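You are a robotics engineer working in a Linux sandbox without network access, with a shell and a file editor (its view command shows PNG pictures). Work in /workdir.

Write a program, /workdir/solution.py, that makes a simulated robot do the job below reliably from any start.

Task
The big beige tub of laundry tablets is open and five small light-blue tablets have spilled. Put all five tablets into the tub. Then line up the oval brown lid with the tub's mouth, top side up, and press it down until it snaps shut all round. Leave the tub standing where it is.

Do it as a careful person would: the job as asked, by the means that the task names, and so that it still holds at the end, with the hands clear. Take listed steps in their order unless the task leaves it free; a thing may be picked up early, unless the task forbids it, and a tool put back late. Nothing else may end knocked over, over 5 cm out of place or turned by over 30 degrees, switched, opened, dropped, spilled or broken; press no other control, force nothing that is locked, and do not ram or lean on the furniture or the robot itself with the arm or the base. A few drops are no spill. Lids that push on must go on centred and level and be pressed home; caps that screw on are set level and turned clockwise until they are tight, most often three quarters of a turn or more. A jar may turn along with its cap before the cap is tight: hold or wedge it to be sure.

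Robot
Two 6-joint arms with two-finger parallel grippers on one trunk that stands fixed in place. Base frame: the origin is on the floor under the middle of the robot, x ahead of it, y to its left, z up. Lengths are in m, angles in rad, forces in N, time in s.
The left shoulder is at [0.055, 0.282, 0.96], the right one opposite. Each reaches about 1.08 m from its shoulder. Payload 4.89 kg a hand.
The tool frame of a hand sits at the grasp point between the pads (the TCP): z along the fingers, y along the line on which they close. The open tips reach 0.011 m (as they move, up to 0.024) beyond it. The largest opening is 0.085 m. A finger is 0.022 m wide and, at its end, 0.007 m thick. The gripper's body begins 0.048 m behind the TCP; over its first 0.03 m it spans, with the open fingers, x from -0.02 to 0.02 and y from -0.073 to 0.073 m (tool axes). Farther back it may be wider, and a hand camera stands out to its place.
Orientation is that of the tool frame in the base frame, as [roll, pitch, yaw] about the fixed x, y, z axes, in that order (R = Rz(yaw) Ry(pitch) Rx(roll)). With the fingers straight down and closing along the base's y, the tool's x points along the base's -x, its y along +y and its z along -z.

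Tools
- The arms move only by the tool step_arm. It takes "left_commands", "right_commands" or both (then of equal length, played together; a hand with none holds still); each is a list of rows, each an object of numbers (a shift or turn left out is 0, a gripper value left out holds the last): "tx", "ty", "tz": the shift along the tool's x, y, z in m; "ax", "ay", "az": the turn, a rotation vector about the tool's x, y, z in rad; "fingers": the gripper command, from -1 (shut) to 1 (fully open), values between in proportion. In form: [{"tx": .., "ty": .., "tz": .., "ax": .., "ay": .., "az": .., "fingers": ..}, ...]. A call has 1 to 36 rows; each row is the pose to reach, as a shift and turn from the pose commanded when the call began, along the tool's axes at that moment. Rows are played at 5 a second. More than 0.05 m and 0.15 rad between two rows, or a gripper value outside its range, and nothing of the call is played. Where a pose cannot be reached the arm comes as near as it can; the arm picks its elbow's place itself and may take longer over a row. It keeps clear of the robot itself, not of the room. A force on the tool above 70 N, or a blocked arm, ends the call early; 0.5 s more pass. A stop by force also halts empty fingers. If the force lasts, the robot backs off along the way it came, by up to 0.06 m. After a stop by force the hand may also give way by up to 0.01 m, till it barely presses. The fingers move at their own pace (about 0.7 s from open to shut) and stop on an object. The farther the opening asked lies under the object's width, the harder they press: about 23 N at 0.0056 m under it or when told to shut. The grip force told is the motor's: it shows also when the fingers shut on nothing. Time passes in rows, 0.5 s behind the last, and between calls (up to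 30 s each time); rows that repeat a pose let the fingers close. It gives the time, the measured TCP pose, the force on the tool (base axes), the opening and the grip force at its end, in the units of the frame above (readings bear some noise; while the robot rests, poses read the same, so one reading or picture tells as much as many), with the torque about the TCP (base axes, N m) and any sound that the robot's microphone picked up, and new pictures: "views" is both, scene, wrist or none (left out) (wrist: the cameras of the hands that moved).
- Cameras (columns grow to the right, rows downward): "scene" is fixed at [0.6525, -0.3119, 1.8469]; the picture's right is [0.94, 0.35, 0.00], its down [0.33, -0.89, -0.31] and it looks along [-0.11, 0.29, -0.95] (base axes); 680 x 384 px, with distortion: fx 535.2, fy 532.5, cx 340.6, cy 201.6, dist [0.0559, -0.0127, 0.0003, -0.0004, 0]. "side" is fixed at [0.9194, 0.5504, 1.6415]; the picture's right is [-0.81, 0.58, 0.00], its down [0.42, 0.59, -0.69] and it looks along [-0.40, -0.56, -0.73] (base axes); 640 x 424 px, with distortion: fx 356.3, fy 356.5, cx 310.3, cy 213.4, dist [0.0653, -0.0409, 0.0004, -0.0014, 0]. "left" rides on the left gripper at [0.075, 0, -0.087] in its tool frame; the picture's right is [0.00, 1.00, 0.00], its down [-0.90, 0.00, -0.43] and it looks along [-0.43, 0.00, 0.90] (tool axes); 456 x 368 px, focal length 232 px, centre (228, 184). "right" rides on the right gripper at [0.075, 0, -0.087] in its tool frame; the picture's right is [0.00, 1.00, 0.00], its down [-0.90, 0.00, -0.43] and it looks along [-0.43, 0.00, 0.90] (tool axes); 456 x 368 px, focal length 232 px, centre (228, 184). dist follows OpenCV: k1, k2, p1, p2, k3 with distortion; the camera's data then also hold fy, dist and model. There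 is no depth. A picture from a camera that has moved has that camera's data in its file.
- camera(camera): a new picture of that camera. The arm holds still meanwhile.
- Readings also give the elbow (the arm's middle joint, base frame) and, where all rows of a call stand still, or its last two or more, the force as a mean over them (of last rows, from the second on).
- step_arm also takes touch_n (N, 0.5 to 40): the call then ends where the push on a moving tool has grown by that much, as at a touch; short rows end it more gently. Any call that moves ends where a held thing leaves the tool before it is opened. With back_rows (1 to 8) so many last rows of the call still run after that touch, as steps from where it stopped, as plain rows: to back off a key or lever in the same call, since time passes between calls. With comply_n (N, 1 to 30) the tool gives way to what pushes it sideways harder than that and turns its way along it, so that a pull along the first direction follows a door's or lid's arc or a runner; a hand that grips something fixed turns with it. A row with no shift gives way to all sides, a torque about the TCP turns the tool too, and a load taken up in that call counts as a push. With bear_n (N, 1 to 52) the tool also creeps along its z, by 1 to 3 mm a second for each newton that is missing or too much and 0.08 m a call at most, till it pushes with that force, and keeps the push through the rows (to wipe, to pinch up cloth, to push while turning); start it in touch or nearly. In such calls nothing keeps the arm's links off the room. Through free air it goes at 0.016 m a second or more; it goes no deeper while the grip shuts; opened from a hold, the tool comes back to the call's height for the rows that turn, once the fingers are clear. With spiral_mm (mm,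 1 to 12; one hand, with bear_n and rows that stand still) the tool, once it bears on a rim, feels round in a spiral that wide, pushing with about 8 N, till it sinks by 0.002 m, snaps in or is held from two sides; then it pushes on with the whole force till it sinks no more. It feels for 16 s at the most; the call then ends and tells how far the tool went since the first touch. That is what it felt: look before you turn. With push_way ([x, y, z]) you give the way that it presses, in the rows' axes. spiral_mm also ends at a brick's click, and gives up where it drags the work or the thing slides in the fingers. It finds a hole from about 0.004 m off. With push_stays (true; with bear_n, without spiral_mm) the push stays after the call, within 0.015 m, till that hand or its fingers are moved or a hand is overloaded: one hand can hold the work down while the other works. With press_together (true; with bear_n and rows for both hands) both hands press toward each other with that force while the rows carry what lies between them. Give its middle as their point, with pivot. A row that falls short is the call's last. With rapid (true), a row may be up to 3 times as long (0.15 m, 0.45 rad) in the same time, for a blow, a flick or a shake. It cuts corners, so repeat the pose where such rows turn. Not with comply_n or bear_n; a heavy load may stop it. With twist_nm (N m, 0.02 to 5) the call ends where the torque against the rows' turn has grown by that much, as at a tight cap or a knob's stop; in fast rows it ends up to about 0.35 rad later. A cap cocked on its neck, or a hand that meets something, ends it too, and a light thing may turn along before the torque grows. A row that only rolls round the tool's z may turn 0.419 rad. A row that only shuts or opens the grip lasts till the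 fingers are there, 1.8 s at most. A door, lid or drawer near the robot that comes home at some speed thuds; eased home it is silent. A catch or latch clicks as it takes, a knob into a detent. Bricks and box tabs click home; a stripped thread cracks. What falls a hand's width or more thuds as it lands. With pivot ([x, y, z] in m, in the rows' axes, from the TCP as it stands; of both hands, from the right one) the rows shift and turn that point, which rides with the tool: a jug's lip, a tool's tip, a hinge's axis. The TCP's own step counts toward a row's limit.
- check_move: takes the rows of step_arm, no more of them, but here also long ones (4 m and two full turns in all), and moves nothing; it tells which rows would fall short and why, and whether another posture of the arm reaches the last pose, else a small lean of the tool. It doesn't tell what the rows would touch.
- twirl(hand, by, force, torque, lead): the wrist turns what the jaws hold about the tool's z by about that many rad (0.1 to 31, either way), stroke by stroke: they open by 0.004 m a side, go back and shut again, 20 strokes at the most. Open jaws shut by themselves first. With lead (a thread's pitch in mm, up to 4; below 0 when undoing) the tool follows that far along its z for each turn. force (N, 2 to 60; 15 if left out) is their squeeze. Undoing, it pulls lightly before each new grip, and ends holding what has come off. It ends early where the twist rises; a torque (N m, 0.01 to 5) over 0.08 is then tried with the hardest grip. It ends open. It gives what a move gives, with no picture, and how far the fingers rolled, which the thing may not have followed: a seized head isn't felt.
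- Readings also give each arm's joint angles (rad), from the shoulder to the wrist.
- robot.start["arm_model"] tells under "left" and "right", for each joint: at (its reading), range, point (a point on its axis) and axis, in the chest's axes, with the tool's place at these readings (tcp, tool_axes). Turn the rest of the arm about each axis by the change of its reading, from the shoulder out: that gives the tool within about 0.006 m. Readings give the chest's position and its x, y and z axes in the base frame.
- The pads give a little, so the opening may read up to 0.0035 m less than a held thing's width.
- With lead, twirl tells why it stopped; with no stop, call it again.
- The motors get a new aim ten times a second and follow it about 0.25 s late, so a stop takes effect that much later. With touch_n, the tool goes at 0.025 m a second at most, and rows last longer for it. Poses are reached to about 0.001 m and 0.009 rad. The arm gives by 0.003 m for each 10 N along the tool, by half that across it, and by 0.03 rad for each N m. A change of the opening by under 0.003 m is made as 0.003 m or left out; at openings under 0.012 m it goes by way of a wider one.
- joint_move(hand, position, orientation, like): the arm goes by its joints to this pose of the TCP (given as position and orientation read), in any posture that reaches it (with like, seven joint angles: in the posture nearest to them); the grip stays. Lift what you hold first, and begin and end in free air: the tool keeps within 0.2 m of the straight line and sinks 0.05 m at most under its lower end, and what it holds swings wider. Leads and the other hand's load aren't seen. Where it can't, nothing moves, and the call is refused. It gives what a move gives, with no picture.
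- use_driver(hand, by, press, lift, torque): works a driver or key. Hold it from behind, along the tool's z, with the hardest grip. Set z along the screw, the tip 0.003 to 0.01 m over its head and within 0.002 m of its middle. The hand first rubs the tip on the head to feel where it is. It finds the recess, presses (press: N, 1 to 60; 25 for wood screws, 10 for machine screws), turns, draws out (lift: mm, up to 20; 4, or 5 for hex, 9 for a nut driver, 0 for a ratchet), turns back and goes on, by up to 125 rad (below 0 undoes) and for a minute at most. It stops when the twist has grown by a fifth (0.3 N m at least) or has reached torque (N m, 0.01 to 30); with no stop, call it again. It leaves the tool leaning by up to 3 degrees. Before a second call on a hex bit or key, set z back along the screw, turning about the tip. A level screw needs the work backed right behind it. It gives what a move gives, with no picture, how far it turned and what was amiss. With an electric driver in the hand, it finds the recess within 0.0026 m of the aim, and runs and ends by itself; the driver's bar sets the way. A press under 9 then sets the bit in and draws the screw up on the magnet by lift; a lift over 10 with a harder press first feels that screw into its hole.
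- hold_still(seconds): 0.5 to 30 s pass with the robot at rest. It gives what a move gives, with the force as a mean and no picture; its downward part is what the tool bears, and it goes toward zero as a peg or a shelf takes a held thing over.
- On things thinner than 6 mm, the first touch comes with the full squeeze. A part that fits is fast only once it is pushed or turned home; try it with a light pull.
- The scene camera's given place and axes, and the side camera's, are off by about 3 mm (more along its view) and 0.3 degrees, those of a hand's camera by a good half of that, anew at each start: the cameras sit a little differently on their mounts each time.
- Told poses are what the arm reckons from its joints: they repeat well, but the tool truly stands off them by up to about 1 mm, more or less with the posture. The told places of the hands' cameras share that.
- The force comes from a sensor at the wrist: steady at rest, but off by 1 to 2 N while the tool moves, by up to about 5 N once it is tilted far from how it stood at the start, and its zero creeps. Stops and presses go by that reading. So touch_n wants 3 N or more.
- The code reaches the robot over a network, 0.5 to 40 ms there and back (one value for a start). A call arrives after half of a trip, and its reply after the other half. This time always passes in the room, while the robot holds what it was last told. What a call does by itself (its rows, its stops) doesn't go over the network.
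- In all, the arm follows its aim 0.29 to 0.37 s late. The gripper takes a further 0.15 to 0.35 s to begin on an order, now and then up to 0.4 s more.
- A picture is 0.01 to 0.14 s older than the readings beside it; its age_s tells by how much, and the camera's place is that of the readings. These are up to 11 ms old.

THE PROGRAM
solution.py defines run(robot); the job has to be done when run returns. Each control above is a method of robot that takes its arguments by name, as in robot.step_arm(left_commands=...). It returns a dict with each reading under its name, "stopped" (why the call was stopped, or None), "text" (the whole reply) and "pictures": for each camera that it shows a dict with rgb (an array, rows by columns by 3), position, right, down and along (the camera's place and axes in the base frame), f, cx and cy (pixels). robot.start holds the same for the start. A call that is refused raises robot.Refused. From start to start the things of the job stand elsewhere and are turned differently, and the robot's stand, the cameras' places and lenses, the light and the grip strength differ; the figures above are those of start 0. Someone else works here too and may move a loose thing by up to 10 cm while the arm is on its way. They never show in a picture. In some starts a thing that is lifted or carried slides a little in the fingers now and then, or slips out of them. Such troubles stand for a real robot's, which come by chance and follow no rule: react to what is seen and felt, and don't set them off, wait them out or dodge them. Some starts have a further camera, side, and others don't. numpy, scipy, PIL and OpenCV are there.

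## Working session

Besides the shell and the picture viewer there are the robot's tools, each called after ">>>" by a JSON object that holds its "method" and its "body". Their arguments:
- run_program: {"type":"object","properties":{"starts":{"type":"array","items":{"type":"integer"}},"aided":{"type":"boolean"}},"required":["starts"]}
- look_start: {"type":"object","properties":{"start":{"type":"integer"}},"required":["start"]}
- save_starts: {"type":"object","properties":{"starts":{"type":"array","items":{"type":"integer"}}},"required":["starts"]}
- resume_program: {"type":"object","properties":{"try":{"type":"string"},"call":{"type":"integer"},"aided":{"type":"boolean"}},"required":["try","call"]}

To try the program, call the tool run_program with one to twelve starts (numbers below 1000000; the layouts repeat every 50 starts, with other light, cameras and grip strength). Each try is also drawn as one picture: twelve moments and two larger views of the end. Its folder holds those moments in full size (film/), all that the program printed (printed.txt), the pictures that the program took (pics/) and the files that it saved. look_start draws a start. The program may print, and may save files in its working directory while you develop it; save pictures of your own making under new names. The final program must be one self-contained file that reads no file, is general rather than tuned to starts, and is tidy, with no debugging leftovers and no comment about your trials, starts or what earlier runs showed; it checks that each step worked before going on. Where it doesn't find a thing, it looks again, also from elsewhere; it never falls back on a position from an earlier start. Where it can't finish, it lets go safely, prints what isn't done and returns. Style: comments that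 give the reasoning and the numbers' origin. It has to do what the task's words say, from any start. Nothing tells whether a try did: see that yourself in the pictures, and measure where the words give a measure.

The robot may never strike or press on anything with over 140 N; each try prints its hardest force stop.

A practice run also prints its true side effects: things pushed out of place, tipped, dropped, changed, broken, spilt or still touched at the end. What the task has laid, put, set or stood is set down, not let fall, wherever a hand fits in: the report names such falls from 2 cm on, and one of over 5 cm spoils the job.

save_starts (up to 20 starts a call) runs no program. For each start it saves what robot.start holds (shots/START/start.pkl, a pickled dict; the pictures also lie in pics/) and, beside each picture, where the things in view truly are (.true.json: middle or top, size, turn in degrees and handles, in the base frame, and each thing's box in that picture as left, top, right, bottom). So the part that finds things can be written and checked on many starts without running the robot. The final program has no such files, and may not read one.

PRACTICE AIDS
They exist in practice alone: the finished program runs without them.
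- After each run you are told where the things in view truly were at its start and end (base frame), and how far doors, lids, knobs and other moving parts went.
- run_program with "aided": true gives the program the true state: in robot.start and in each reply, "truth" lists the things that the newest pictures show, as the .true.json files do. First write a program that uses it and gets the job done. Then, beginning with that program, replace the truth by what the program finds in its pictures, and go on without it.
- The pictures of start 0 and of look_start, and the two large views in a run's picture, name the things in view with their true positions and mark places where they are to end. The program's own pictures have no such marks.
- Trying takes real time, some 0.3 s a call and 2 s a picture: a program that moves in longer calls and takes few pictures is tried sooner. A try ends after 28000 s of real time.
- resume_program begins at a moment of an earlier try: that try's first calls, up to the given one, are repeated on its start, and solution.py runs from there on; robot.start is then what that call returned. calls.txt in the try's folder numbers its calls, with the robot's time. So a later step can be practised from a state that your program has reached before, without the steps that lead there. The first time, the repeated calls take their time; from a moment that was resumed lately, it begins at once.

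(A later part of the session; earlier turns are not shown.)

```bash
cd /workdir && cat dev/c_plan.py
```

```text
# ------------------------------------------------------------------------------------------------
# Planning. A pose is [x, y, z, yaw, lean x, lean y]: the TCP, the turn from "fingers down, camera
# toward the robot", and the angle by which the fingers point off the vertical, as a direction.
# ------------------------------------------------------------------------------------------------
BASES = {"left": np.array([0.06, 0.42, 0.96]), "right": np.array([0.06, -0.42, 0.96])}
OTHER = {"left": "right", "right": "left"}
UPPER_ARM, FOREARM, WRIST_OFFSET, WRIST_LINK, TOOL_LENGTH = 0.425, 0.392, 0.134, 0.100, 0.242  # arm_model
LONGEST_SPAN = 0.809                # shoulder to wrist with the elbow still bent by 0.28
ROLL_LIMIT = 2.95                   # the last joint ends at 3.05
CAMERA = np.array([0.075, 0, -0.087])
OPEN = 0.085
UP = np.array([0, 0, 1.0, 0, 0, 0])

# The lid is wider than the jaws open, so they pinch one end, where it narrows to 0.079.
PINCH_FROM_MIDDLE, PINCH_HEIGHT = 0.0645, 0.014


def lean_turn(poses):
    return Rotation.from_rotvec(np.stack([poses[..., 5], -poses[..., 4], 0 * poses[..., 4]], -1))


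def tool_axes(poses):
    spin = Rotation.from_rotvec(poses[..., 3:4] * [0, 0, 1.0])
    return (lean_turn(poses) * spin).as_matrix() * [-1, 1, -1]


def wrist_of(side, poses):
    """Tool axes, wrist centre, first joint, the link before the wrist, and the last joint.

    The wrist lies a fixed way beside the plane of upper arm and forearm, toward the robot's middle.
    """
    axes = tool_axes(poses)
    wrist = poses[..., :3] - TOOL_LENGTH * axes[..., 2]
    x, y = wrist[..., 0] - BASES[side][0], wrist[..., 1] - BASES[side][1]
    heading = np.arctan2(y, x) + np.sign(BASES[side][1]) * np.arcsin(np.minimum(WRIST_OFFSET / np.hypot(x, y), 1))
    link = unit(np.cross(axes[..., 2], np.stack([-np.sin(heading), np.cos(heading), 0 * heading], -1)))
    roll = np.arctan2(-(link * axes[..., 1]).sum(-1), -(link * axes[..., 0]).sum(-1))
    return axes, wrist, heading, link, roll


def unwound(side, poses):
    """Of the yaws a whole turn apart, take the one that the last joint reaches."""
    poses = np.array(poses, float)
    _, _, heading, _, roll = wrist_of(side, poses)
    poses[..., 3] = heading + roll + wrap(poses[..., 3] - heading - roll)
    return poses


def pose_of(side, position, axes):
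    lean = axes[:2, 2] / np.sinc(np.arccos(np.clip(-axes[2, 2], -1, 1)) / np.pi)
    upright = lean_turn(np.r_[0, 0, 0, 0, lean]).inv().as_matrix() @ axes
    return unwound(side, [*position, np.arctan2(-upright[1, 0], -upright[0, 0]), *lean])


def shifted(poses, along_tool):
    shift = tool_axes(poses) @ along_tool
    return poses + np.concatenate([shift, 0 * shift], -1)


def travel(change):
    """How far any part of the hand moves: its outermost parts lie 0.1 to 0.2 from the TCP."""
    return np.linalg.norm(change * [1, 1, 1, 0.1, 0.2, 0.2], axis=-1)


def trace(corners, spacing=0.012):
    """Poses along the straight stretches between the given ones."""
    poses = [corners[0][None]]
    for a, b in zip(corners, corners[1:]):
        poses.append(np.linspace(a, b, 2 + int(travel(b - a) / spacing))[1:])
    return np.concatenate(poses)


def hand_balls(opening, load=None):
    """Rows of x, y, z, radius in the tool frame that cover the hand, its camera and its load."""
    tip, pad = tip_reach(opening), opening / 2
    quarter = [(0.0075, pad + 0.0035, tip - 0.0035, 0.004), (0.0075, pad + 0.004, tip - 0.013, 0.005),
               (0.005, pad + 0.007, tip - 0.026, 0.008), (0.006, pad + 0.014, tip - 0.046, 0.014),
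               (0.005, 0.034 + pad / 2, -0.048, 0.015), (0.005, 0.047 + pad / 4, -0.072, 0.016)]
    balls = [(i * x, j * y, z, r) for x, y, z, r in quarter for i in (-1, 1) for j in (-1, 1)]
    balls += [(0, y, -0.068, 0.022) for y in (-0.02, 0.02)]
    balls += [(0, 0, z, 0.04) for z in (-0.11, -0.14, -0.17, -0.205)]
    balls += [(0.082, 0, -0.097, 0.026), (0.05, 0, -0.115, 0.02)]
    if load == "tablet":
        balls += [(x, 0, 0.019, 0.019) for x in (-0.008, 0.008)]
    if load == "lid":
        balls += [(PINCH_FROM_MIDDLE + x, y, PINCH_HEIGHT - 0.008, 0.009)
                  for x, y, _ in oval_points(np.array(LID) - 0.008, count=20)]
    return np.array(balls)


def arm_balls(side, poses, opening, load=None):
    """Middles and radii of balls that cover arm and hand, and by how much (m) each pose is in reach."""
    base = BASES[side]
    axes, wrist, heading, link, roll = wrist_of(side, poses)
    ahead = np.column_stack([np.cos(heading), np.sin(heading), 0 * heading])
    knuckle = wrist - WRIST_LINK * link
    out, high = ((knuckle - base) * ahead).sum(1), knuckle[:, 2] - base[2]
    span = np.hypot(out, high)
    rise = np.arctan2(high, out) + np.arccos(np.clip(
        (span ** 2 + UPPER_ARM ** 2 - FOREARM ** 2) / (2 * span * UPPER_ARM), -1, 1))
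    elbow = base + UPPER_ARM * (np.cos(rise)[:, None] * ahead + np.sin(rise)[:, None] * [0, 0, 1])
    aside = np.sign(base[1]) * WRIST_OFFSET * np.cross(ahead, [0, 0, 1])
    in_reach = np.minimum.reduce([LONGEST_SPAN - span, span - 0.25, 0.1 * (ROLL_LIMIT - np.abs(roll))])

    limbs = [(base + aside, elbow + aside, 7, 0.06), (elbow, knuckle - aside, 8, 0.05),
             (knuckle - aside, knuckle, 3, 0.05), (knuckle - 0.02 * link, wrist, 3, 0.05),
             (wrist - 0.025 * axes[..., 2], wrist, 1, 0.05)]
    hand = hand_balls(opening, load)
    middles = [np.linspace(a, b, count, axis=1) for a, b, count, _ in limbs]
    middles.append(poses[:, None, :3] + hand[:, :3] @ axes.transpose(0, 2, 1))
    radii = np.concatenate([np.full(count, radius) for _, _, count, radius in limbs] + [hand[:, 3]])
    return np.concatenate(middles, 1), radii, in_reach


def tub_wall():
    """Points on one quarter of the tub's wall, in the tub's own frame."""
    rings = [oval_points([np.interp(z, TUB_PROFILE[:, 0], TUB_PROFILE[:, k]) for k in (1, 2)], z, 160)[:41]
             for z in np.linspace(BOARD_Z, RIM_Z, 60)]
    return cKDTree(np.concatenate(rings + [oval_points(MOUTH, RIM_Z, 160)[:41]]))


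class Room:
    """What is known to stand where, and the ways round it."""
    FAR = 0.06      # more room than this makes no difference to any choice

    def __init__(self, arms, corner, tub):
        self.arms, self.corner, self.tub, self.lid, self.tablets = arms, corner, tub, None, []
        self.wall = tub_wall()
        self.random = np.random.default_rng(0)

    def boxes(self, reaching_for):
        """Rows of middle, half size and yaw. What the hand reaches for is left out, and the
        top that it lies on is lowered, since the finger tips are meant to come close to that."""
        tops = {BOARD_Z: [0, BOARD_SIZE[0], -BOARD_SIZE[1], 0], TABLE_Z: [0, 1.0, -1.5, 1.5]}
        floor = reaching_for and floor_under(reaching_for.centre, self.corner)
        upright = np.vstack([FURNISHINGS, [[*span, z - 0.03 * (z == floor)] for z, span in tops.items()]])
        boxes = [[self.corner[0] + (x0 + x1) / 2, self.corner[1] + (y0 + y1) / 2, top / 2,
                  (x1 - x0) / 2, (y1 - y0) / 2, top / 2, 0] for x0, x1, y0, y1, top in upright]
        boxes += [[*t.centre, *np.array(t.size) / 2, t.yaw] for t in self.tablets if t is not reaching_for]
        if self.lid is not None and self.lid is not reaching_for:
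            boxes.append([*self.lid.centre + [0, 0, LID_H / 2], *LID, LID_H / 2, self.lid.yaw])
        return np.array(boxes)

    def margins(self, side, poses, opening, load=None, reaching_for=None):
        """For each pose the least gap between the arm and anything else; below 0 if out of reach."""
        middles, radii, in_reach = arm_balls(side, poses, opening, load)
        points = middles.reshape(-1, 3)
        gaps = np.full(len(points), 1.0)
        for *box, yaw in self.boxes(reaching_for):
            near = np.flatnonzero(points[:, 2] < box[2] + box[5] + 2 * self.FAR)
            q = np.abs((points[near] - box[:3]) @ turn_z(yaw)) - box[3:]
            gaps[near] = np.minimum(gaps[near], np.linalg.norm(np.maximum(q, 0), axis=1) + np.minimum(q.max(1), 0))
        q = np.abs((points - [*self.tub.centre[:2], 0]) @ turn_z(self.tub.yaw))
        near = np.flatnonzero((q < np.r_[TUB_PROFILE[2, 1:], RIM_Z] + 2 * self.FAR).all(1))
        gaps[near] = np.minimum(gaps[near], self.wall.query(q[near], eps=0.02)[0])
        # Balls of 0.06 cover every part of the other arm, whatever their own size.
        other = cKDTree(arm_balls(OTHER[side], self.arms[OTHER[side]].pose[None], OPEN)[0][0])
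        gaps = np.minimum(gaps, other.query(points, distance_upper_bound=0.18)[0] - 0.06)
        gaps = np.minimum((gaps.reshape(len(poses), -1) - radii).min(1), self.FAR)
        return np.where(in_reach < 0, np.minimum(gaps, 0) + in_reach, gaps)

    def route(self, side, goal, opening, load=None):
        """Corner poses of a clear way from where the hand is to the goal, or None.

        Two corners between the ends are varied at random, keeping the best. The way should keep
        0.03 clear, except near ends that are tighter themselves; a load stays over the board.
        """
        start = self.arms[side].pose
        ends = self.margins(side, np.array([start, goal]), opening, load)
        if ends[1] < 0:
            return None
        spread = np.array([0.06, 0.06, 0.05, 0.2, 0.12, 0.12]) * [1, 1, 1, 1, *[load != "lid"] * 2]

        def judge(corners):
            poses = trace([start, *corners, goal], 0.015)
            wanted = np.minimum.reduce([np.full(len(poses), 0.03), ends[0] + 0.15 * travel(poses - start) - 0.002,
                                        ends[1] + 0.15 * travel(poses - goal) - 0.002])
            margins = self.margins(side, poses, opening, load)
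            cost = travel(np.diff(poses, axis=0)).sum() + 10 * np.maximum(wanted - margins, 0).sum()
            if load:
                cost += 0.5 * np.maximum(np.abs(poses[:, 0] - self.corner[0] - 0.18) - 0.12, 0).sum()
            return cost, bool((margins >= np.minimum(wanted, 0.6 * wanted)).all()), corners

        best = judge(np.linspace(start, goal, 4)[1:3])
        if not best[1]:
            for height in (RIM_Z + 0.08, RIM_Z + 0.14):
                over = np.array([end + UP * max(height - end[2], 0) for end in (start, goal)])
                best = min(best, judge(over), key=lambda way: way[0])
            for trial in range(600):
                if best[1] and trial >= 40:
                    break
                change = self.random.normal(size=(2, 6)) * spread * self.random.choice([0.2, 0.5, 1.5])
                change *= self.random.random((2, 6)) < 0.5
                best = min(best, judge(best[2] + change), key=lambda way: way[0])
        return [start, *best[2], goal] if best[1] else None


Grasp = namedtuple("Grasp", "merit side pose opening width")
STAND_OFF = np.array([0, 0, -0.07])     # from here the camera looks straight at what is to be taken


def tablet_grasp(room, tablet, failed):
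    """The best way to take a tablet by two opposite sides, unlike the failed poses; or None.

    Upright and across the narrow side is best. Where the tub's belly is in the way or the arm
    falls short, the hand pitches (far, if its camera is on top), and it may roll a little or
    take the tablet askew or off its middle: the pads straighten that out as they close.
    """
    floor = tablet.centre[2] - tablet.size[2] / 2

    def judge(side, quarter, gap, styles):
        askew, pitch, roll, along = styles.T
        width, yaw = tablet.size[1 - quarter % 2], tablet.yaw + quarter * np.pi / 2 + askew
        c, s, tip = np.cos(yaw), np.sin(yaw), tip_reach(width)
        poses = np.column_stack([tablet.centre[0] + c * along, tablet.centre[1] + s * along, 0 * yaw,
                                 yaw, c * pitch - s * roll, s * pitch + c * roll])
        axes = tool_axes(poses)
        # The pads' ends come beside the tablet, with their lowest corner 0.003 off the top.
        poses[:, :2] -= axes[:, :2, 2] * (tip - 0.006)
        poses[:, 2] = floor + 0.003 + np.abs(axes[:, 2]) @ [0.011, (width + gap) / 2 + 0.004, tip]
        poses = unwound(side, poses)
        way_in = np.concatenate([shifted(poses, part * STAND_OFF) for part in (0, 0.3, 0.65, 1)])
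        margins = room.margins(side, way_in, width + gap, reaching_for=tablet).reshape(4, -1).min(0)
        eyes = shifted(poses, STAND_OFF + CAMERA)[:, :3]
        usable = (margins > 0.003) & ~behind_tub(room.tub, eyes, tablet.centre)
        for pose in failed:
            usable &= travel(poses - pose) > 0.03
        merits = (np.minimum(margins, 0.02) - np.abs(styles) @ [0.015, 0.005, 0.025, 0.3] - 0.3 * width + 0.5 * gap
                  - 0.008 * travel(poses - room.arms[side].pose) - 1.0 * ~usable)
        order = np.argsort(-merits)
        return Grasp(merits[order[0]], side, poses[order[0]], width + gap, width), styles[order[:6]]

    def refined(side, quarter, gap):
        """Styles (askew, pitch, roll, shift) are drawn at random, then nearer and nearer the best."""
        slant = 0.25 if gap > 0.02 else 0.1
        low, high = np.array([-slant, -1.1, -0.8 * slant, -0.007]), np.array([slant, 0.45, 0.8 * slant, 0.007])
        now = room.arms[side].pose
        present = [wrap(now[3] - tablet.yaw - quarter * np.pi / 2), *now[4:] @ turn_z(now[3])[:2, :2], 0]
        styles = np.vstack([np.clip(present, low, high), room.random.uniform(low, high, (80, 4))])
        for spread in (0.2, 0.1, 0.05, 0.0):
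            grasp, best = judge(side, quarter, gap, styles)
            change = room.random.normal(size=(36, 4)) * spread * (high - low)
            styles = np.clip(np.vstack([best, np.repeat(best, 6, 0) + change]), low, high)
        return grasp

    ways = list(product(BASES, range(4), (0.024, 0.015)))
    plain = np.outer(np.arange(-0.6, 0.46, 0.15), [0, 1, 0, 0])
    grasps = [judge(*way, plain)[0] for way in ways]
    if max(grasp.merit for grasp in grasps) < 0.013:
        grasps += [refined(*way) for way in ways]
    best = max(grasps, key=lambda grasp: grasp.merit)
    return best if best.merit > -0.5 else None


def release_poses(room, side, opening):
    """A pose over the mouth and one as deep inside it as the hand fits; or None."""
    tub, outward = room.tub, unit(room.tub.centre[:2] - BASES[side][:2])
    depths = np.arange(-0.06, 0.0601, 0.01)
    best = (-1, None)
    for half_turn, askew, lean in product((0, np.pi), (0, -0.25, 0.25), (0, 0.08, 0.16, 0.26, 0.38, 0.5)):
        middle = unwound(side, [*tub.centre, tub.yaw + np.pi / 2 + half_turn + askew, *lean * outward])
        poses = np.array([shifted(middle, [0, 0, depth]) for depth in depths])
        last = np.cumprod(room.margins(side, poses, opening, "tablet") > 0.006).sum() - 1
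        merit = depths[last] - 0.03 * (lean + abs(askew) + travel(middle - room.arms[side].pose))
        if last >= 0 and depths[last] > -0.001 and merit > best[0]:
            best = (merit, (poses[0], poses[last]))
    return best[1]


def viewpoint(room, side, target, distance, yaws):
    """A pose from which the hand's camera sees the target from steeply above; or None.

    The target is put 15 degrees off the fingers' direction, in the part of the picture that
    they leave free.
    """
    sight = np.array([-np.sin(0.26), 0, np.cos(0.26)])
    leans = np.outer([0, 0.08, 0.16, 0.26, 0.38, 0.5, 0.65], unit(target[:2] - BASES[side][:2]))
    poses = np.array([[*target, yaw, *lean] for yaw in yaws for lean in leans])
    poses = unwound(side, shifted(poses, -distance * sight - CAMERA))
    eyes = shifted(poses, CAMERA)[:, :3]
    usable = (room.margins(side, poses, OPEN) > 0.02) & ~behind_tub(room.tub, eyes, target)
    costs = np.linalg.norm(poses[:, 4:], axis=1) + travel(poses - room.arms[side].pose)
    return poses[usable][costs[usable].argmin()] if usable.any() else None


def pinch_pose(side, lid, end):
    """The hand upright at one end (0 or 1) of a level lid, with its camera over the lid."""
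    yaw = lid.yaw + end * np.pi
    return unwound(side, [*lid.centre + turn_z(yaw) @ [PINCH_FROM_MIDDLE, 0, PINCH_HEIGHT], yaw, 0, 0])


Carry = namedtuple("Carry", "side end place place_end")


def lid_carry(room):
    """Which hand takes the lid by which end, and where and which way round it puts it; or None.

    Where no hand reaches both the lid and the tub, one sets the lid down within the other's reach.
    """
    def best_end(side, oval, load=None):
        """How much reach and room are to spare at the better end of the oval, and that end."""
        ends = []
        for end in (0, 1):
            pose = pinch_pose(side, oval, end)
            poses = pose + np.outer([0.015, 0.028], UP)
            gap = room.margins(side, poses, OPEN, load, reaching_for=room.lid).min()
            spare = min(arm_balls(side, poses, OPEN)[2].min(), 3 * gap - 0.009 * (gap > 0), 0.035)
            ends.append((spare, -travel(pose - room.arms[side].pose), end))
        return max(ends)[::2]

    takes = {side: best_end(side, room.lid) for side in BASES}
    seats = {side: best_end(side, room.tub) for side in BASES}
    side = max(reversed(BASES), key=lambda side: min(takes[side][0], seats[side][0]))
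    if min(takes[side][0], seats[side][0]) > 0:
        return Carry(side, takes[side][1], room.tub, seats[side][1])

    seater = max(BASES, key=lambda side: seats[side][0])
    helper = OTHER[seater]
    if seats[seater][0] < 0 or takes[helper][0] < 0:
        return None
    places = level_grid(room.corner + [0.09, -0.6], room.corner + [0.24, -0.1], BOARD_Z, 0.03).reshape(-1, 3)
    for centre in sorted(places, key=lambda place: apart(place, room.lid.centre)):
        for yaw in (np.pi / 2, np.pi / 4, 0, -np.pi / 4):
            place = Oval(centre, yaw, 1.0)
            spare, end = best_end(helper, place, "lid")
            if spare > 0.02 and best_end(seater, place)[0] > 0.02:
                return Carry(helper, takes[helper][1], place, end)
    return None


def press_pose(room, side, point):
    """Shut fingers with their tips 0.014 over the point, leaning only as far as the reach demands."""
    leans = np.outer([0, 0.08, 0.16, 0.26, 0.38, 0.5], unit(point[:2] - BASES[side][:2]))
    poses = np.array([[*point + [0, 0, 0.014], room.arms[side].pose[3], *lean] for lean in leans])
    poses = unwound(side, shifted(poses, [0, 0, -tip_reach(0)]))
    return poses[np.argmax(arm_balls(side, poses + 0.015 * UP, 0)[2] > 0.008)]
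```

```bash
cd /workdir && cat dev/d_arm.py dev/e_job.py
```

```text
# ------------------------------------------------------------------------------------------------
# Moving
# ------------------------------------------------------------------------------------------------
class Hitch(Exception):
    """A step went wrong in a way that a new look and a new try may mend."""


class Arm:
    """One arm and its last readings."""

    def __init__(self, robot, side):
        self.robot, self.side = robot, side
        self.load = None        # "tablet" or "lid" while the fingers hold one
        self.heard = []         # the sounds since this was last emptied
        self.note(robot.start)

    def note(self, reply):
        self.axes = Rotation.from_euler("xyz", reply[f"{self.side}_orientation"]).as_matrix()
        self.pose = pose_of(self.side, np.array(reply[f"{self.side}_position"]), self.axes)
        self.opening = reply[f"{self.side}_grip_width"]
        self.squeeze = reply[f"{self.side}_grip_force"]
        self.force = np.array(reply[f"{self.side}_ft_force"])
        self.heard += [line for line in reply["text"].splitlines() if line.startswith("heard")]

    def step(self, rows, **options):
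        """Play rows and tell whether they were stopped. A lost load is a hitch."""
        reply = self.robot.step_arm(**{f"{self.side}_commands": rows}, **options)
        self.note(reply)
        if self.load and "left the tool" in (reply["stopped"] or ""):
            self.lose_load()
        return reply["stopped"] is not None

    def lose_load(self):
        load, self.load = self.load, None
        raise Hitch(f"the {load} slipped out of the fingers")

    def play(self, poses, **options):
        """One row for each pose, in as many calls as that takes; tells whether they were stopped."""
        for first in range(0, len(poses), 35):
            part = poses[first:first + 35]
            shifts = (part[:, :3] - self.pose[:3]) @ self.axes
            turns = Rotation.from_matrix(self.axes.T @ tool_axes(part)).as_rotvec()
            rows = [dict(zip(("tx", "ty", "tz", "ax", "ay", "az"), map(float, row)))
                    for row in np.hstack([shifts, turns])]
            if self.step(rows + rows[-1:], **options):      # the repeat lets the arm catch up
                return True
        return False

    def pace(self, poses, strides):
        """Pick the rows' poses from a dense trace; a row goes one stride, or turns by 3.2 rad a metre."""
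        change = np.diff(poses, axis=0)
        turn = np.abs(change[:, 3]) + np.linalg.norm(change[:, 4:], axis=1)
        rows = np.r_[0, np.cumsum(np.maximum(np.linalg.norm(change[:, :3], axis=1), turn / 3.2) / strides)]
        marks = np.linspace(0, rows[-1], 2 + int(rows[-1]))[1:]
        return np.column_stack([np.interp(marks, rows, column) for column in poses.T])

    def slide(self, *corners, stride=0.012, **options):
        """Go straight from corner to corner; tells whether a force stopped that."""
        return self.play(self.pace(trace([self.pose, *corners], 0.004), stride), **options)

    def go(self, room, goal):
        """Go round the things in the room; slowly where they are near, since rows cut corners."""
        corners = room.route(self.side, goal, self.opening, self.load)
        if corners is None:
            raise Hitch(f"the {self.side} arm has no clear way")
        poses = trace(corners, 0.005)
        margins = room.margins(self.side, poses[1:], self.opening, self.load)
        strides = np.clip(0.004 + 0.6 * margins, 0.008, 0.025 if self.load == "lid" else 0.04)
        if self.play(self.pace(poses, strides)) or travel(self.pose - goal) > 0.012:
            raise Hitch(f"the {self.side} arm was held up on its way")

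    def settle(self, goal):
        """Take out the last millimetre by which a move misses."""
        for _ in range(3):
            if np.linalg.norm(self.pose[:3] - goal[:3]) < 0.0006:
                return
            self.slide(goal)

    def grip(self, opening):
        self.step([{"fingers": float(np.clip(2 * opening / OPEN - 1, -1, 1))}] * 2)

    def holds(self, width):
        """Whether the fingers squeeze something that wide; the pads give by up to 0.0035."""
        return self.squeeze > 5 and width - 0.005 < self.opening < width + 0.006


# ------------------------------------------------------------------------------------------------
# The job
# ------------------------------------------------------------------------------------------------
# Resting here, high above everything, the hands are out of each other's way and see the board.
REST = {"left": np.array([0.40, 0.40, 1.22, 0, 0, 0]), "right": np.array([0.40, -0.36, 1.22, 0, 0, 0])}
CENTRED = 0.002         # a lid nearer than this to the mouth's middle settles on the rim by itself
HARDEST_PRESS = 55      # a push fit takes up to 45; the robot stops at 70


class Unfinished(Exception):
    """The job cannot be brought to its end."""


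class Job:
    def __init__(self, robot):
        self.robot = robot
        self.arms = {side: Arm(robot, side) for side in BASES}
        self.room = None
        self.in_tub = 0
        self.failed_grasps = []
        self.taken_at = None        # the pose at which the present load was taken
        self.lettering = None
        self.lid_shut = False

    # ---- looking ---------------------------------------------------------------------------------
    def view(self, camera):
        arm = self.arms.get(camera)
        view = View(self.robot.camera(camera=camera)["pictures"][camera], arm and (arm.pose[:3], arm.axes, arm.opening))
        return view.place(self.room.corner, self.room.tub) if self.room else view

    def all_views(self):
        return [self.view(camera) for camera in self.robot.start["pictures"]]

    def rest(self, arm):
        if travel(arm.pose - REST[arm.side]) > 0.02:
            arm.go(self.room, REST[arm.side])
        if arm.opening < OPEN - 0.003:
            arm.grip(OPEN)

    def use(self, side):
        """The arm on that side, once the other one is out of its way."""
        self.rest(self.arms[OTHER[side]])
        return self.arms[side]

    def look_at(self, side, target, distance, yaws=np.arange(12) * np.pi / 6):
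        """A picture of the target from that hand, or None where it cannot get a view."""
        arm = self.use(side)
        pose = viewpoint(self.room, side, target, distance, yaws)
        if pose is None:
            return None
        if arm.opening < OPEN - 0.003:
            arm.grip(OPEN)
        arm.go(self.room, pose)
        return self.view(side)

    def find_room(self):
        """Board and tub. Until they are known, the hands stay at their resting height."""
        for ahead, inward in ((0, 0), (0.2, 0.12), (0.3, 0), (-0.08, 0.15)):
            for side, arm in self.arms.items():
                arm.slide(REST[side] + [ahead, -np.sign(BASES[side][1]) * inward, 0, 0, 0, 0], stride=0.04)
            views = self.all_views()
            corner = find_board(views)
            tub = corner is not None and find_tub([view.place(corner) for view in views], corner)
            if tub:
                self.room = Room(self.arms, corner, tub)
                self.note_things(views)
                return
        raise Unfinished("the open tub is nowhere to be seen")

    def note_things(self, views):
        """Lid and loose tablets, roughly, from wide views."""
        room = self.room
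        views = [view.place(room.corner, room.tub) for view in views]
        sightings = [tablet for view in views for tablet in find_tablets(view)]
        room.tablets = distinct(sorted(sightings, key=lambda tablet: -tablet.score))
        lids = [find_lid(views, BOARD_Z, room.corner + [0.0, -0.9], room.corner + [0.34, 0.0])]
        room.lid = max(filter(None, lids), key=lambda lid: lid.score, default=None)

    def survey(self):
        """Look over everything afresh, with the hands out of the way."""
        for arm in self.arms.values():
            self.rest(arm)
        views = self.all_views()
        tub = find_tub([view.place(self.room.corner) for view in views], self.room.corner)
        if tub and (apart(tub.centre, self.room.tub.centre) > 0.01 or abs(wrap(tub.yaw - self.room.tub.yaw, np.pi)) > 0.2):
            self.room.tub = tub
        self.note_things(views)

    def note_tablets(self, view):
        """A near view replaces what was known of the tablets in it, and adds those farther off."""
        def plain_to_see(tablet):
            return (np.linalg.norm(tablet.centre - view.position) < 0.3
                    and view.shows(tablet.centre + oval_points((0.015, 0.015), count=6)).all())

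        seen = find_tablets(view)
        self.room.tablets = distinct([tablet for tablet in seen if plain_to_see(tablet)]
                                     + [tablet for tablet in self.room.tablets if not plain_to_see(tablet)] + seen)

    def search_tablets(self):
        """Look all round the tub and along the board's edges from close by, till a tablet shows."""
        room = self.room
        places = [room.tub.centre[:2] + offset for offset in ((0, 0.2), (0.14, 0), (-0.14, 0), (0, -0.17))]
        places += [room.corner + offset for offset in ((0.05, 0), (0.33, 0), (0.36, -0.2), (0.1, -0.65))]
        for place in places:
            for side in sorted(BASES, key=lambda side: apart(place, BASES[side])):
                view = self.look_at(side, np.r_[place, BOARD_Z], 0.33)
                if view:
                    self.note_tablets(view)
                    break
            if room.tablets:
                return

    # ---- tablets ---------------------------------------------------------------------------------
    def gather_tablets(self):
        for _ in range(4 * TABLET_COUNT):
            if self.in_tub >= TABLET_COUNT:
                return
            try:
                if not self.room.tablets:
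                    self.survey()
                if not self.room.tablets:
                    self.search_tablets()
                if not self.room.tablets:
                    return
                self.put_in_tub(self.take_tablet())
            except Hitch as hitch:
                self.recover(hitch)

    def next_tablet(self):
        """Of the surest sightings, the one farthest from the tub: that frees the way to the others."""
        room = self.room
        surest = sorted(room.tablets, key=lambda tablet: -tablet.score)[:TABLET_COUNT - self.in_tub]
        others = [tablet for tablet in room.tablets if all(tablet is not sure for sure in surest)]
        for tablet in sorted(surest, key=lambda tablet: -apart(tablet.centre, room.tub.centre)) + others:
            grasp = tablet_grasp(room, tablet, self.failed_grasps)
            if grasp:
                return tablet, grasp
        raise Hitch("no hand can get at a tablet")

    def take_tablet(self):
        """Close in on a tablet, looking again at each stop; gives the arm that holds it."""
        room = self.room
        tablet, grasp = self.next_tablet()
        for _ in range(3):
            arm = self.use(grasp.side)
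            if abs(arm.opening - grasp.opening) > 0.003:
                arm.grip(grasp.opening)
            arm.go(room, shifted(grasp.pose, STAND_OFF))
            view = self.view(arm.side)
            self.note_tablets(view)
            near = [seen for seen in room.tablets if apart(seen.centre, tablet.centre) < 0.13]
            if not near:
                raise Hitch("a tablet is not where it was seen")
            tablet = min(near, key=lambda seen: apart(seen.centre, tablet.centre))
            grasp = tablet_grasp(room, tablet, self.failed_grasps)
            if grasp is None:
                raise Hitch("no hand can get at a tablet")
            if grasp.side == arm.side and travel(shifted(grasp.pose, STAND_OFF) - arm.pose) < 0.03:
                break
        else:
            raise Hitch("a tablet does not keep its place")

        if abs(arm.opening - grasp.opening) > 0.003:
            arm.grip(grasp.opening)
        self.failed_grasps.append(grasp.pose)       # until it has proved good
        if arm.slide(shifted(grasp.pose, 0.8 * STAND_OFF), grasp.pose, touch_n=6):
            raise Hitch("the hand met something on its way to a tablet")
        arm.grip(grasp.width - 0.008)
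        if not arm.holds(grasp.width):
            arm.grip(grasp.opening)
            raise Hitch("the fingers missed a tablet")
        self.failed_grasps.pop()
        room.tablets = [other for other in room.tablets if other is not tablet]
        arm.load, self.taken_at = "tablet", grasp.pose
        arm.slide(grasp.pose + 0.006 * UP, shifted(grasp.pose, STAND_OFF) + 0.006 * UP)
        return arm

    def put_in_tub(self, arm):
        """Check the mouth from just above it, then let the tablet go as deep down as the hand fits."""
        room, width = self.room, arm.opening
        release = width + 0.012
        for _ in range(3):
            poses = release_poses(room, arm.side, release)
            if poses is None:
                raise Hitch(f"the {arm.side} hand cannot get into the tub")
            arm.go(room, poses[0])
            view = self.view(arm.side)
            tub = fit_mouth([view], room.tub)
            if tub.score < 0.5:
                views = [view, self.view("scene"), self.view(OTHER[arm.side])]
                tub = find_tub([view.place(room.corner) for view in views], room.corner)
            if tub is None:
                raise Hitch("the tub's mouth does not show")
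            room.tub, before = tub, room.tub
            if tub.score >= 0.5 and apart(tub.centre, before.centre) < 0.012:
                break
        else:
            raise Hitch("the tub does not keep its place")

        poses = release_poses(room, arm.side, release)
        if poses is None or arm.slide(*poses, touch_n=5):
            raise Hitch("the hand does not go into the tub freely")
        if not arm.holds(width):
            arm.lose_load()
        arm.load = None
        arm.grip(release)
        self.in_tub += 1
        arm.slide(poses[0], stride=0.02)

    # ---- lid -------------------------------------------------------------------------------------
    def close_tub(self):
        for _ in range(8):
            try:
                if self.room.lid is None:
                    raise Hitch("the lid is not to be seen")
                arm = self.fit_lid_on()
                if arm:
                    self.press_lid(arm)
                    return
            except Hitch as hitch:
                self.recover(hitch)

    def measure_mouth(self, side, yaw):
        """The hand that is to place the lid looks at the mouth turned as it will be then, so
        that its camera's error is the same in both measurements and drops out."""
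        room = self.room
        view = self.look_at(side, room.tub.centre, 0.17, [yaw])
        tub = view and fit_mouth([view], fit_mouth([view], room.tub), 0.002)
        if not tub or tub.score < 0.6:
            raise Hitch("the tub's mouth does not show")
        room.tub = tub

    def measure_lid(self, side, yaw):
        """The lid where it lies; tells whether that is about where it was expected."""
        room, expected = self.room, self.room.lid
        view = self.look_at(side, expected.centre + [0, 0, SKIRT_H], 0.17, [yaw])
        lid = view and find_lid([view], expected.centre[2], expected.centre[:2] - 0.11, expected.centre[:2] + 0.11)
        if not lid:
            raise Hitch("the lid is not where it was seen")
        lid = lid._replace(yaw=expected.yaw + wrap(lid.yaw - expected.yaw, np.pi))
        if apart(lid.centre, expected.centre) > 0.015 or abs(lid.yaw - expected.yaw) > 0.25:
            room.lid = lid
            return False
        lid = fit_lid(view, lid)
        if lid.score < 0.5:
            raise Hitch("the lid does not lie flat")
        self.lettering = read_print(view, lid)
        room.lid = lid._replace(centre=np.r_[lid.centre[:2], expected.centre[2]])
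        return True

    def see_lid(self, arm, expected):
        lid, tilt = follow_print(self.view(arm.side), self.lettering, expected)
        if lid.score < 0.7 or tilt > 0.1:
            raise Hitch("the lid is not level where it should be")
        return lid._replace(yaw=expected.yaw + wrap(lid.yaw - expected.yaw, np.pi))

    def pinch_lid(self, arm, end):
        """Come down where the lid is narrower, slide in, and pinch. The width tells the depth:
        nearer the end the lid would squirt out, farther in the fingers do not fit."""
        room = self.room
        pinch = pinch_pose(arm.side, room.lid, end)
        outside = shifted(pinch, [-0.004, 0, 0])
        arm.go(room, outside + 0.028 * UP)
        if arm.slide(outside, touch_n=5):
            raise Hitch("a finger came down on the lid")
        for _ in range(3):
            arm.slide(pinch, stride=0.003)
            arm.settle(pinch)
            arm.grip(0.071)
            if arm.squeeze > 5 and arm.opening > 0.0772:
                arm.load, self.taken_at, room.lid = "lid", pinch, None
                return
            short = (0.0795 - arm.opening) / 1.6    # the lid widens by 1.6 mm for each mm inward
            arm.grip(OPEN)
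            pinch = shifted(pinch, [short, 0, 0])
        raise Hitch("the fingers get no hold of the lid")

    def lay_lid(self, arm, place, end):
        """Line the lid up by the picture, lower it to 0.003 over the place, and let go.

        The pinch holds no push from below, so the lid is not pressed on while it is held.
        """
        seat = pinch_pose(arm.side, place, end) + 0.003 * UP
        arm.go(self.room, seat + 0.022 * UP)
        for above in (0.006, 0.0):
            held = self.see_lid(arm, Oval(shifted(arm.pose, [PINCH_FROM_MIDDLE, 0, PINCH_HEIGHT])[:3], arm.pose[3], 1))
            turn = wrap(place.yaw - held.yaw, np.pi)
            goal = np.r_[place.centre + turn_z(turn) @ (arm.pose[:3] - held.centre), arm.pose[3] + turn, 0, 0]
            goal[2] = seat[2] + above
            arm.slide(goal, stride=0.004)
        arm.settle(goal)
        if not arm.holds(0.079):
            arm.lose_load()
        arm.load = None
        arm.grip(OPEN)
        self.room.lid = place._replace(centre=place.centre + [0, 0, 0.002 * (place is self.room.tub)])
        arm.slide(goal + 0.025 * UP, stride=0.006)

    def fit_lid_on(self):
        """Bring the lid onto the rim. Gives the arm that saw it lie centred there, else None."""
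        room = self.room
        carry = lid_carry(room)
        if carry is None:
            raise Hitch("no hand can bring the lid to the tub")
        arm, to_tub = self.arms[carry.side], carry.place is room.tub
        seat_yaw = pinch_pose(arm.side, carry.place, carry.place_end)[3]
        if to_tub:
            self.measure_mouth(arm.side, seat_yaw)
        if not self.measure_lid(arm.side, pinch_pose(arm.side, room.lid, carry.end)[3]):
            return None
        self.pinch_lid(arm, carry.end)
        arm.slide(self.taken_at + 0.025 * UP, stride=0.006)
        self.lay_lid(arm, room.tub if to_tub else carry.place, carry.place_end)
        if not to_tub:
            return None
        for _ in range(4):
            arm.go(room, viewpoint(room, arm.side, room.tub.centre, 0.17, [seat_yaw]))
            room.lid = self.see_lid(arm, room.lid)
            if apart(room.lid.centre, room.tub.centre) < CENTRED:
                return arm
            room.lid.centre[2] = RIM_Z
            self.pinch_lid(arm, carry.place_end)
            arm.slide(self.taken_at + 0.01 * UP, stride=0.004)
            self.lay_lid(arm, room.tub, carry.place_end)
        raise Hitch("the lid does not come to lie centred")

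    def press_lid(self, arm):
        """Press the middle with shut fingers till the lid snaps, then each end as hard."""
        room = self.room
        arm.grip(0)
        arm.heard = []
        force = HARDEST_PRESS
        for along in (0, 0.036, -0.036):
            top = np.r_[room.tub.centre[:2], RIM_Z + LID_H] + turn_z(room.tub.yaw) @ [along, 0, 0]
            over = press_pose(room, arm.side, top)
            arm.go(room, over)
            idle = arm.force[2]
            while arm.force[2] - idle < force and arm.pose[2] > over[2] - 0.022:
                deep = 0.002 if arm.force[2] - idle > 2 or arm.pose[2] < over[2] - 0.009 else 0.009
                arm.play(arm.pose - np.outer([0.5, 1], deep * UP))
                if along == 0 and any("snap" in sound for sound in arm.heard):
                    force = min(arm.force[2] - idle + 1, force)
                    self.lid_shut = True
                    break
            arm.slide(over + 0.015 * UP, stride=0.006)
            if not self.lid_shut:
                raise Hitch("the lid does not snap")

    # ---- trouble and end -------------------------------------------------------------------------
    def let_go(self):
        """Put a load back where it came from, and back each low hand off along its fingers."""
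        for arm in self.arms.values():
            if arm.load:
                load, arm.load = arm.load, None
                arm.go(self.room, shifted(self.taken_at, 0.4 * STAND_OFF))
                arm.slide(self.taken_at + 0.002 * UP, touch_n=5)
                arm.grip(OPEN if load == "lid" else arm.opening + 0.012)
            if arm.pose[2] < RIM_Z + 0.045 and self.room.margins(arm.side, arm.pose[None], arm.opening)[0] < 0.02:
                arm.slide(shifted(arm.pose, 0.8 * STAND_OFF))

    def recover(self, hitch):
        print(f"Trying again: {hitch}.")
        self.let_go()
        self.survey()

    def report(self):
        if self.in_tub < TABLET_COUNT:
            print(f"Not done: only {self.in_tub} of {TABLET_COUNT} tablets are known to be in the tub.")
        if not self.lid_shut:
            print("Not done: the lid is not shut.")


def run(robot):
    job = Job(robot)
    try:
        job.find_room()
        job.gather_tablets()
        job.close_tub()
        for arm in job.arms.values():
            job.rest(arm)
    except (Unfinished, Hitch, robot.Refused) as trouble:
        print(f"Stopped: {trouble}.")
    job.report()
```

```bash
cd /workdir && cat dev/z_trace.py; cat t_plan.py; cat t_lid.py
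```

```text
# ======== development trace (not part of the program) ========
import time as _t
def _f(x):
    if isinstance(x, Oval): return 'O(%s y%.1f s%.2f)' % (None if x.centre is None else np.round(x.centre, 4).tolist(), np.degrees(x.yaw), x.score)
    if isinstance(x, Tablet): return 'T(%s y%.0f h%d s%.2f)' % (np.round(x.centre, 3).tolist()[:2], np.degrees(x.yaw), x.size[2] * 1000, x.score)
    if isinstance(x, Grasp): return 'G(%s m%.3f %s o%.3f w%.3f)' % (x.side, x.merit, np.round(x.pose, 3).tolist(), x.opening, x.width)
    if isinstance(x, np.ndarray): return str(np.round(x, 4).tolist())
    if isinstance(x, (list, tuple)): return '[' + ', '.join(map(_f, x)) + ']'
    if isinstance(x, float): return '%.3f' % x
    return str(x)
_LOG = open('trace.txt', 'w')
_N = [0]
def _p(*a): print(*a, file=_LOG, flush=True)
def _wrap(name):
    fn = globals()[name]
    def w(*a, **k):
        t = _t.process_time(); r = fn(*a, **k); _p('   ', name, _f(r), '%.1fs' % (_t.process_time() - t)); return r
    globals()[name] = w
for _n in 'find_board find_tub find_lid fit_mouth fit_lid follow_print find_tablets tablet_grasp lid_carry'.split(): _wrap(_n)
def _wrapm(name):
    fn = getattr(Job, name)
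    def w(self, *a, **k):
        _p('>', name, *[str(x) for x in a if isinstance(x, (str, Exception))]); return fn(self, *a, **k)
    setattr(Job, name, w)
for _n in [n for n in vars(Job) if not n.startswith('_') and n not in ('view', 'all_views', 'rest', 'use', 'note_tablets', 'next_tablet', 'report') and callable(vars(Job)[n])]: _wrapm(_n)
class _Robot:
    def __init__(s, r): s.r = r; s.start = r.start; s.Refused = r.Refused
    def __getattr__(s, n): return getattr(s.r, n)
    def camera(s, camera):
        _N[0] += 1; _p('  #%d pic' % _N[0], camera); return s.r.camera(camera=camera)
    def step_arm(s, **k):
        _N[0] += 1; r = s.r.step_arm(**k)
        for h in ('left', 'right'):
            if h + '_commands' in k:
                p = pose_of(h, np.array(r[h + '_position']), Rotation.from_euler('xyz', r[h + '_orientation']).as_matrix())
                _p('  #%d t%.0f' % (_N[0], r['clock']), h[0], 'n%d' % len(k[h + '_commands']), _f(p[:3]), np.degrees(p[3:]).round(1).tolist(), 'F', r[h + '_ft_force'], 'w', r[h + '_grip_width'], r[h + '_grip_force'], (r['stopped'] or '')[:110],
                   *[l[:160] for l in r['text'].splitlines() if not l.startswith(('left_', 'right_', 'clock', 'chest', 'left joints', 'right joints', 'stopped'))])
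        return r
_run = run
def run(robot):
    _run(_Robot(robot)); _p('end')
import sys,time
from types import SimpleNamespace as NS
from geo import load,truth,pickle
exec(''.join(open('dev/'+f).read() for f in('a_head.py','b_vision.py','c_plan.py')))
L=pickle.load(open('lids.pkl','rb'))
def room_of(s):
    T=truth(s); tt=[t for t in T if 'tub' in t['name'] and 'lid' not in t['name']][0]
    r=Room({h:NS(pose=p) for h,p in {'left':np.array([0.40,0.40,1.22,0,0,0.]),'right':np.array([0.40,-0.36,1.22,0,0,0.])}.items()},np.array(L[s])+[-0.13,0.578],Oval(np.r_[tt['centre'][:2],RIM_Z],np.radians(tt['yaw']),1))
    r.tablets=[Tablet(np.array(t['centre']),np.radians(t['yaw']),TABLET,1) for t in T if t['name']=='laundry tablet']
    r.lid=Oval(np.r_[L[s],BOARD_Z],np.pi/2,1)
    return r
if __name__=='__main__':
  d=load(0)
  for h in BASES:
    p=pose_of(h,np.array(d[h+'_position']),Rotation.from_euler('xyz',d[h+'_orientation']).as_matrix())
    m,r,ir=arm_balls(h,p[None],0.085); print(p.round(3),m[0,7].round(4),d[h+'_elbow'],ir,wrist_of(h,p)[4],d[h+'_joint angles'][6])
  for s in range(50):
    r=room_of(s); out=[]; t0=time.time()
    for t in r.tablets:
        g=tablet_grasp(r,t,[])
        if not g: out.append('NONE %s'%t.centre[:2]); continue
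        m=r.margins(g.side,g.pose[None],g.opening,reaching_for=t)[0]
        home=r.arms[g.side].pose; pre=shifted(g.pose,STAND_OFF); w1=r.route(g.side,pre,g.opening); r.arms[g.side].pose=pre
        R=release_poses(r,g.side,g.width+0.012); keep=r.tablets; r.tablets=[x for x in keep if x is not t]; w2=r.route(g.side,R[0],g.width,'tablet'); r.tablets=keep; r.arms[g.side].pose=home
        if w1 is None or w2 is None: out.append('NOROUTE%d%d'%(w1 is None,w2 is None))
        l=np.degrees(turn_z(g.pose[3])[:2,:2].T@g.pose[4:])
        out.append('%s%d/%d,%d,%d m%d o%d'%(g.side[0],g.width*1000,round(l[0]),round(l[1]),round(np.degrees(wrap(g.pose[3]-t.yaw,np.pi/2))),m*1000,(g.opening-g.width)*1000+.5))
    t1=time.time()-t0
    rel=[]
    for h in BASES:
        R=release_poses(r,h,0.04); rel.append('%s d%d l%d'%(h[0],(RIM_Z-R[1][2])*1000,np.degrees(np.hypot(*R[1][4:]))) if R else h[0]+' none')
    print(s,' | '.join(out),rel,'%.1f'%t1)
from t_plan import *
for s in range(50):
    r=room_of(s); r.tablets=[]; t0=time.time(); c=lid_carry(r)
    if c is None: print(s,None); continue
    y=pinch_pose(c.side,c.place,c.place_end)[3]; y0=pinch_pose(c.side,r.lid,c.end)[3]
    v=viewpoint(r,c.side,c.place.centre,0.17,[y]); v0=viewpoint(r,c.side,r.lid.centre,0.17,[y0])
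    lid=r.lid; r.lid=None; r.arms[c.side].pose=pinch_pose(c.side,lid,c.end)+0.025*UP
    w=r.route(c.side,pinch_pose(c.side,c.place,c.place_end)+0.025*UP,0.079,'lid')
    print(s,c.side[0],'tub' if c.place is r.tub else c.place[:2],round(np.degrees(y0)),round(np.degrees(y)),[None if x is None else round(np.degrees(np.hypot(*x[4:]))) for x in(v0,v)],w is not None,'%.1f'%(time.time()-t0),end=' | ')
```

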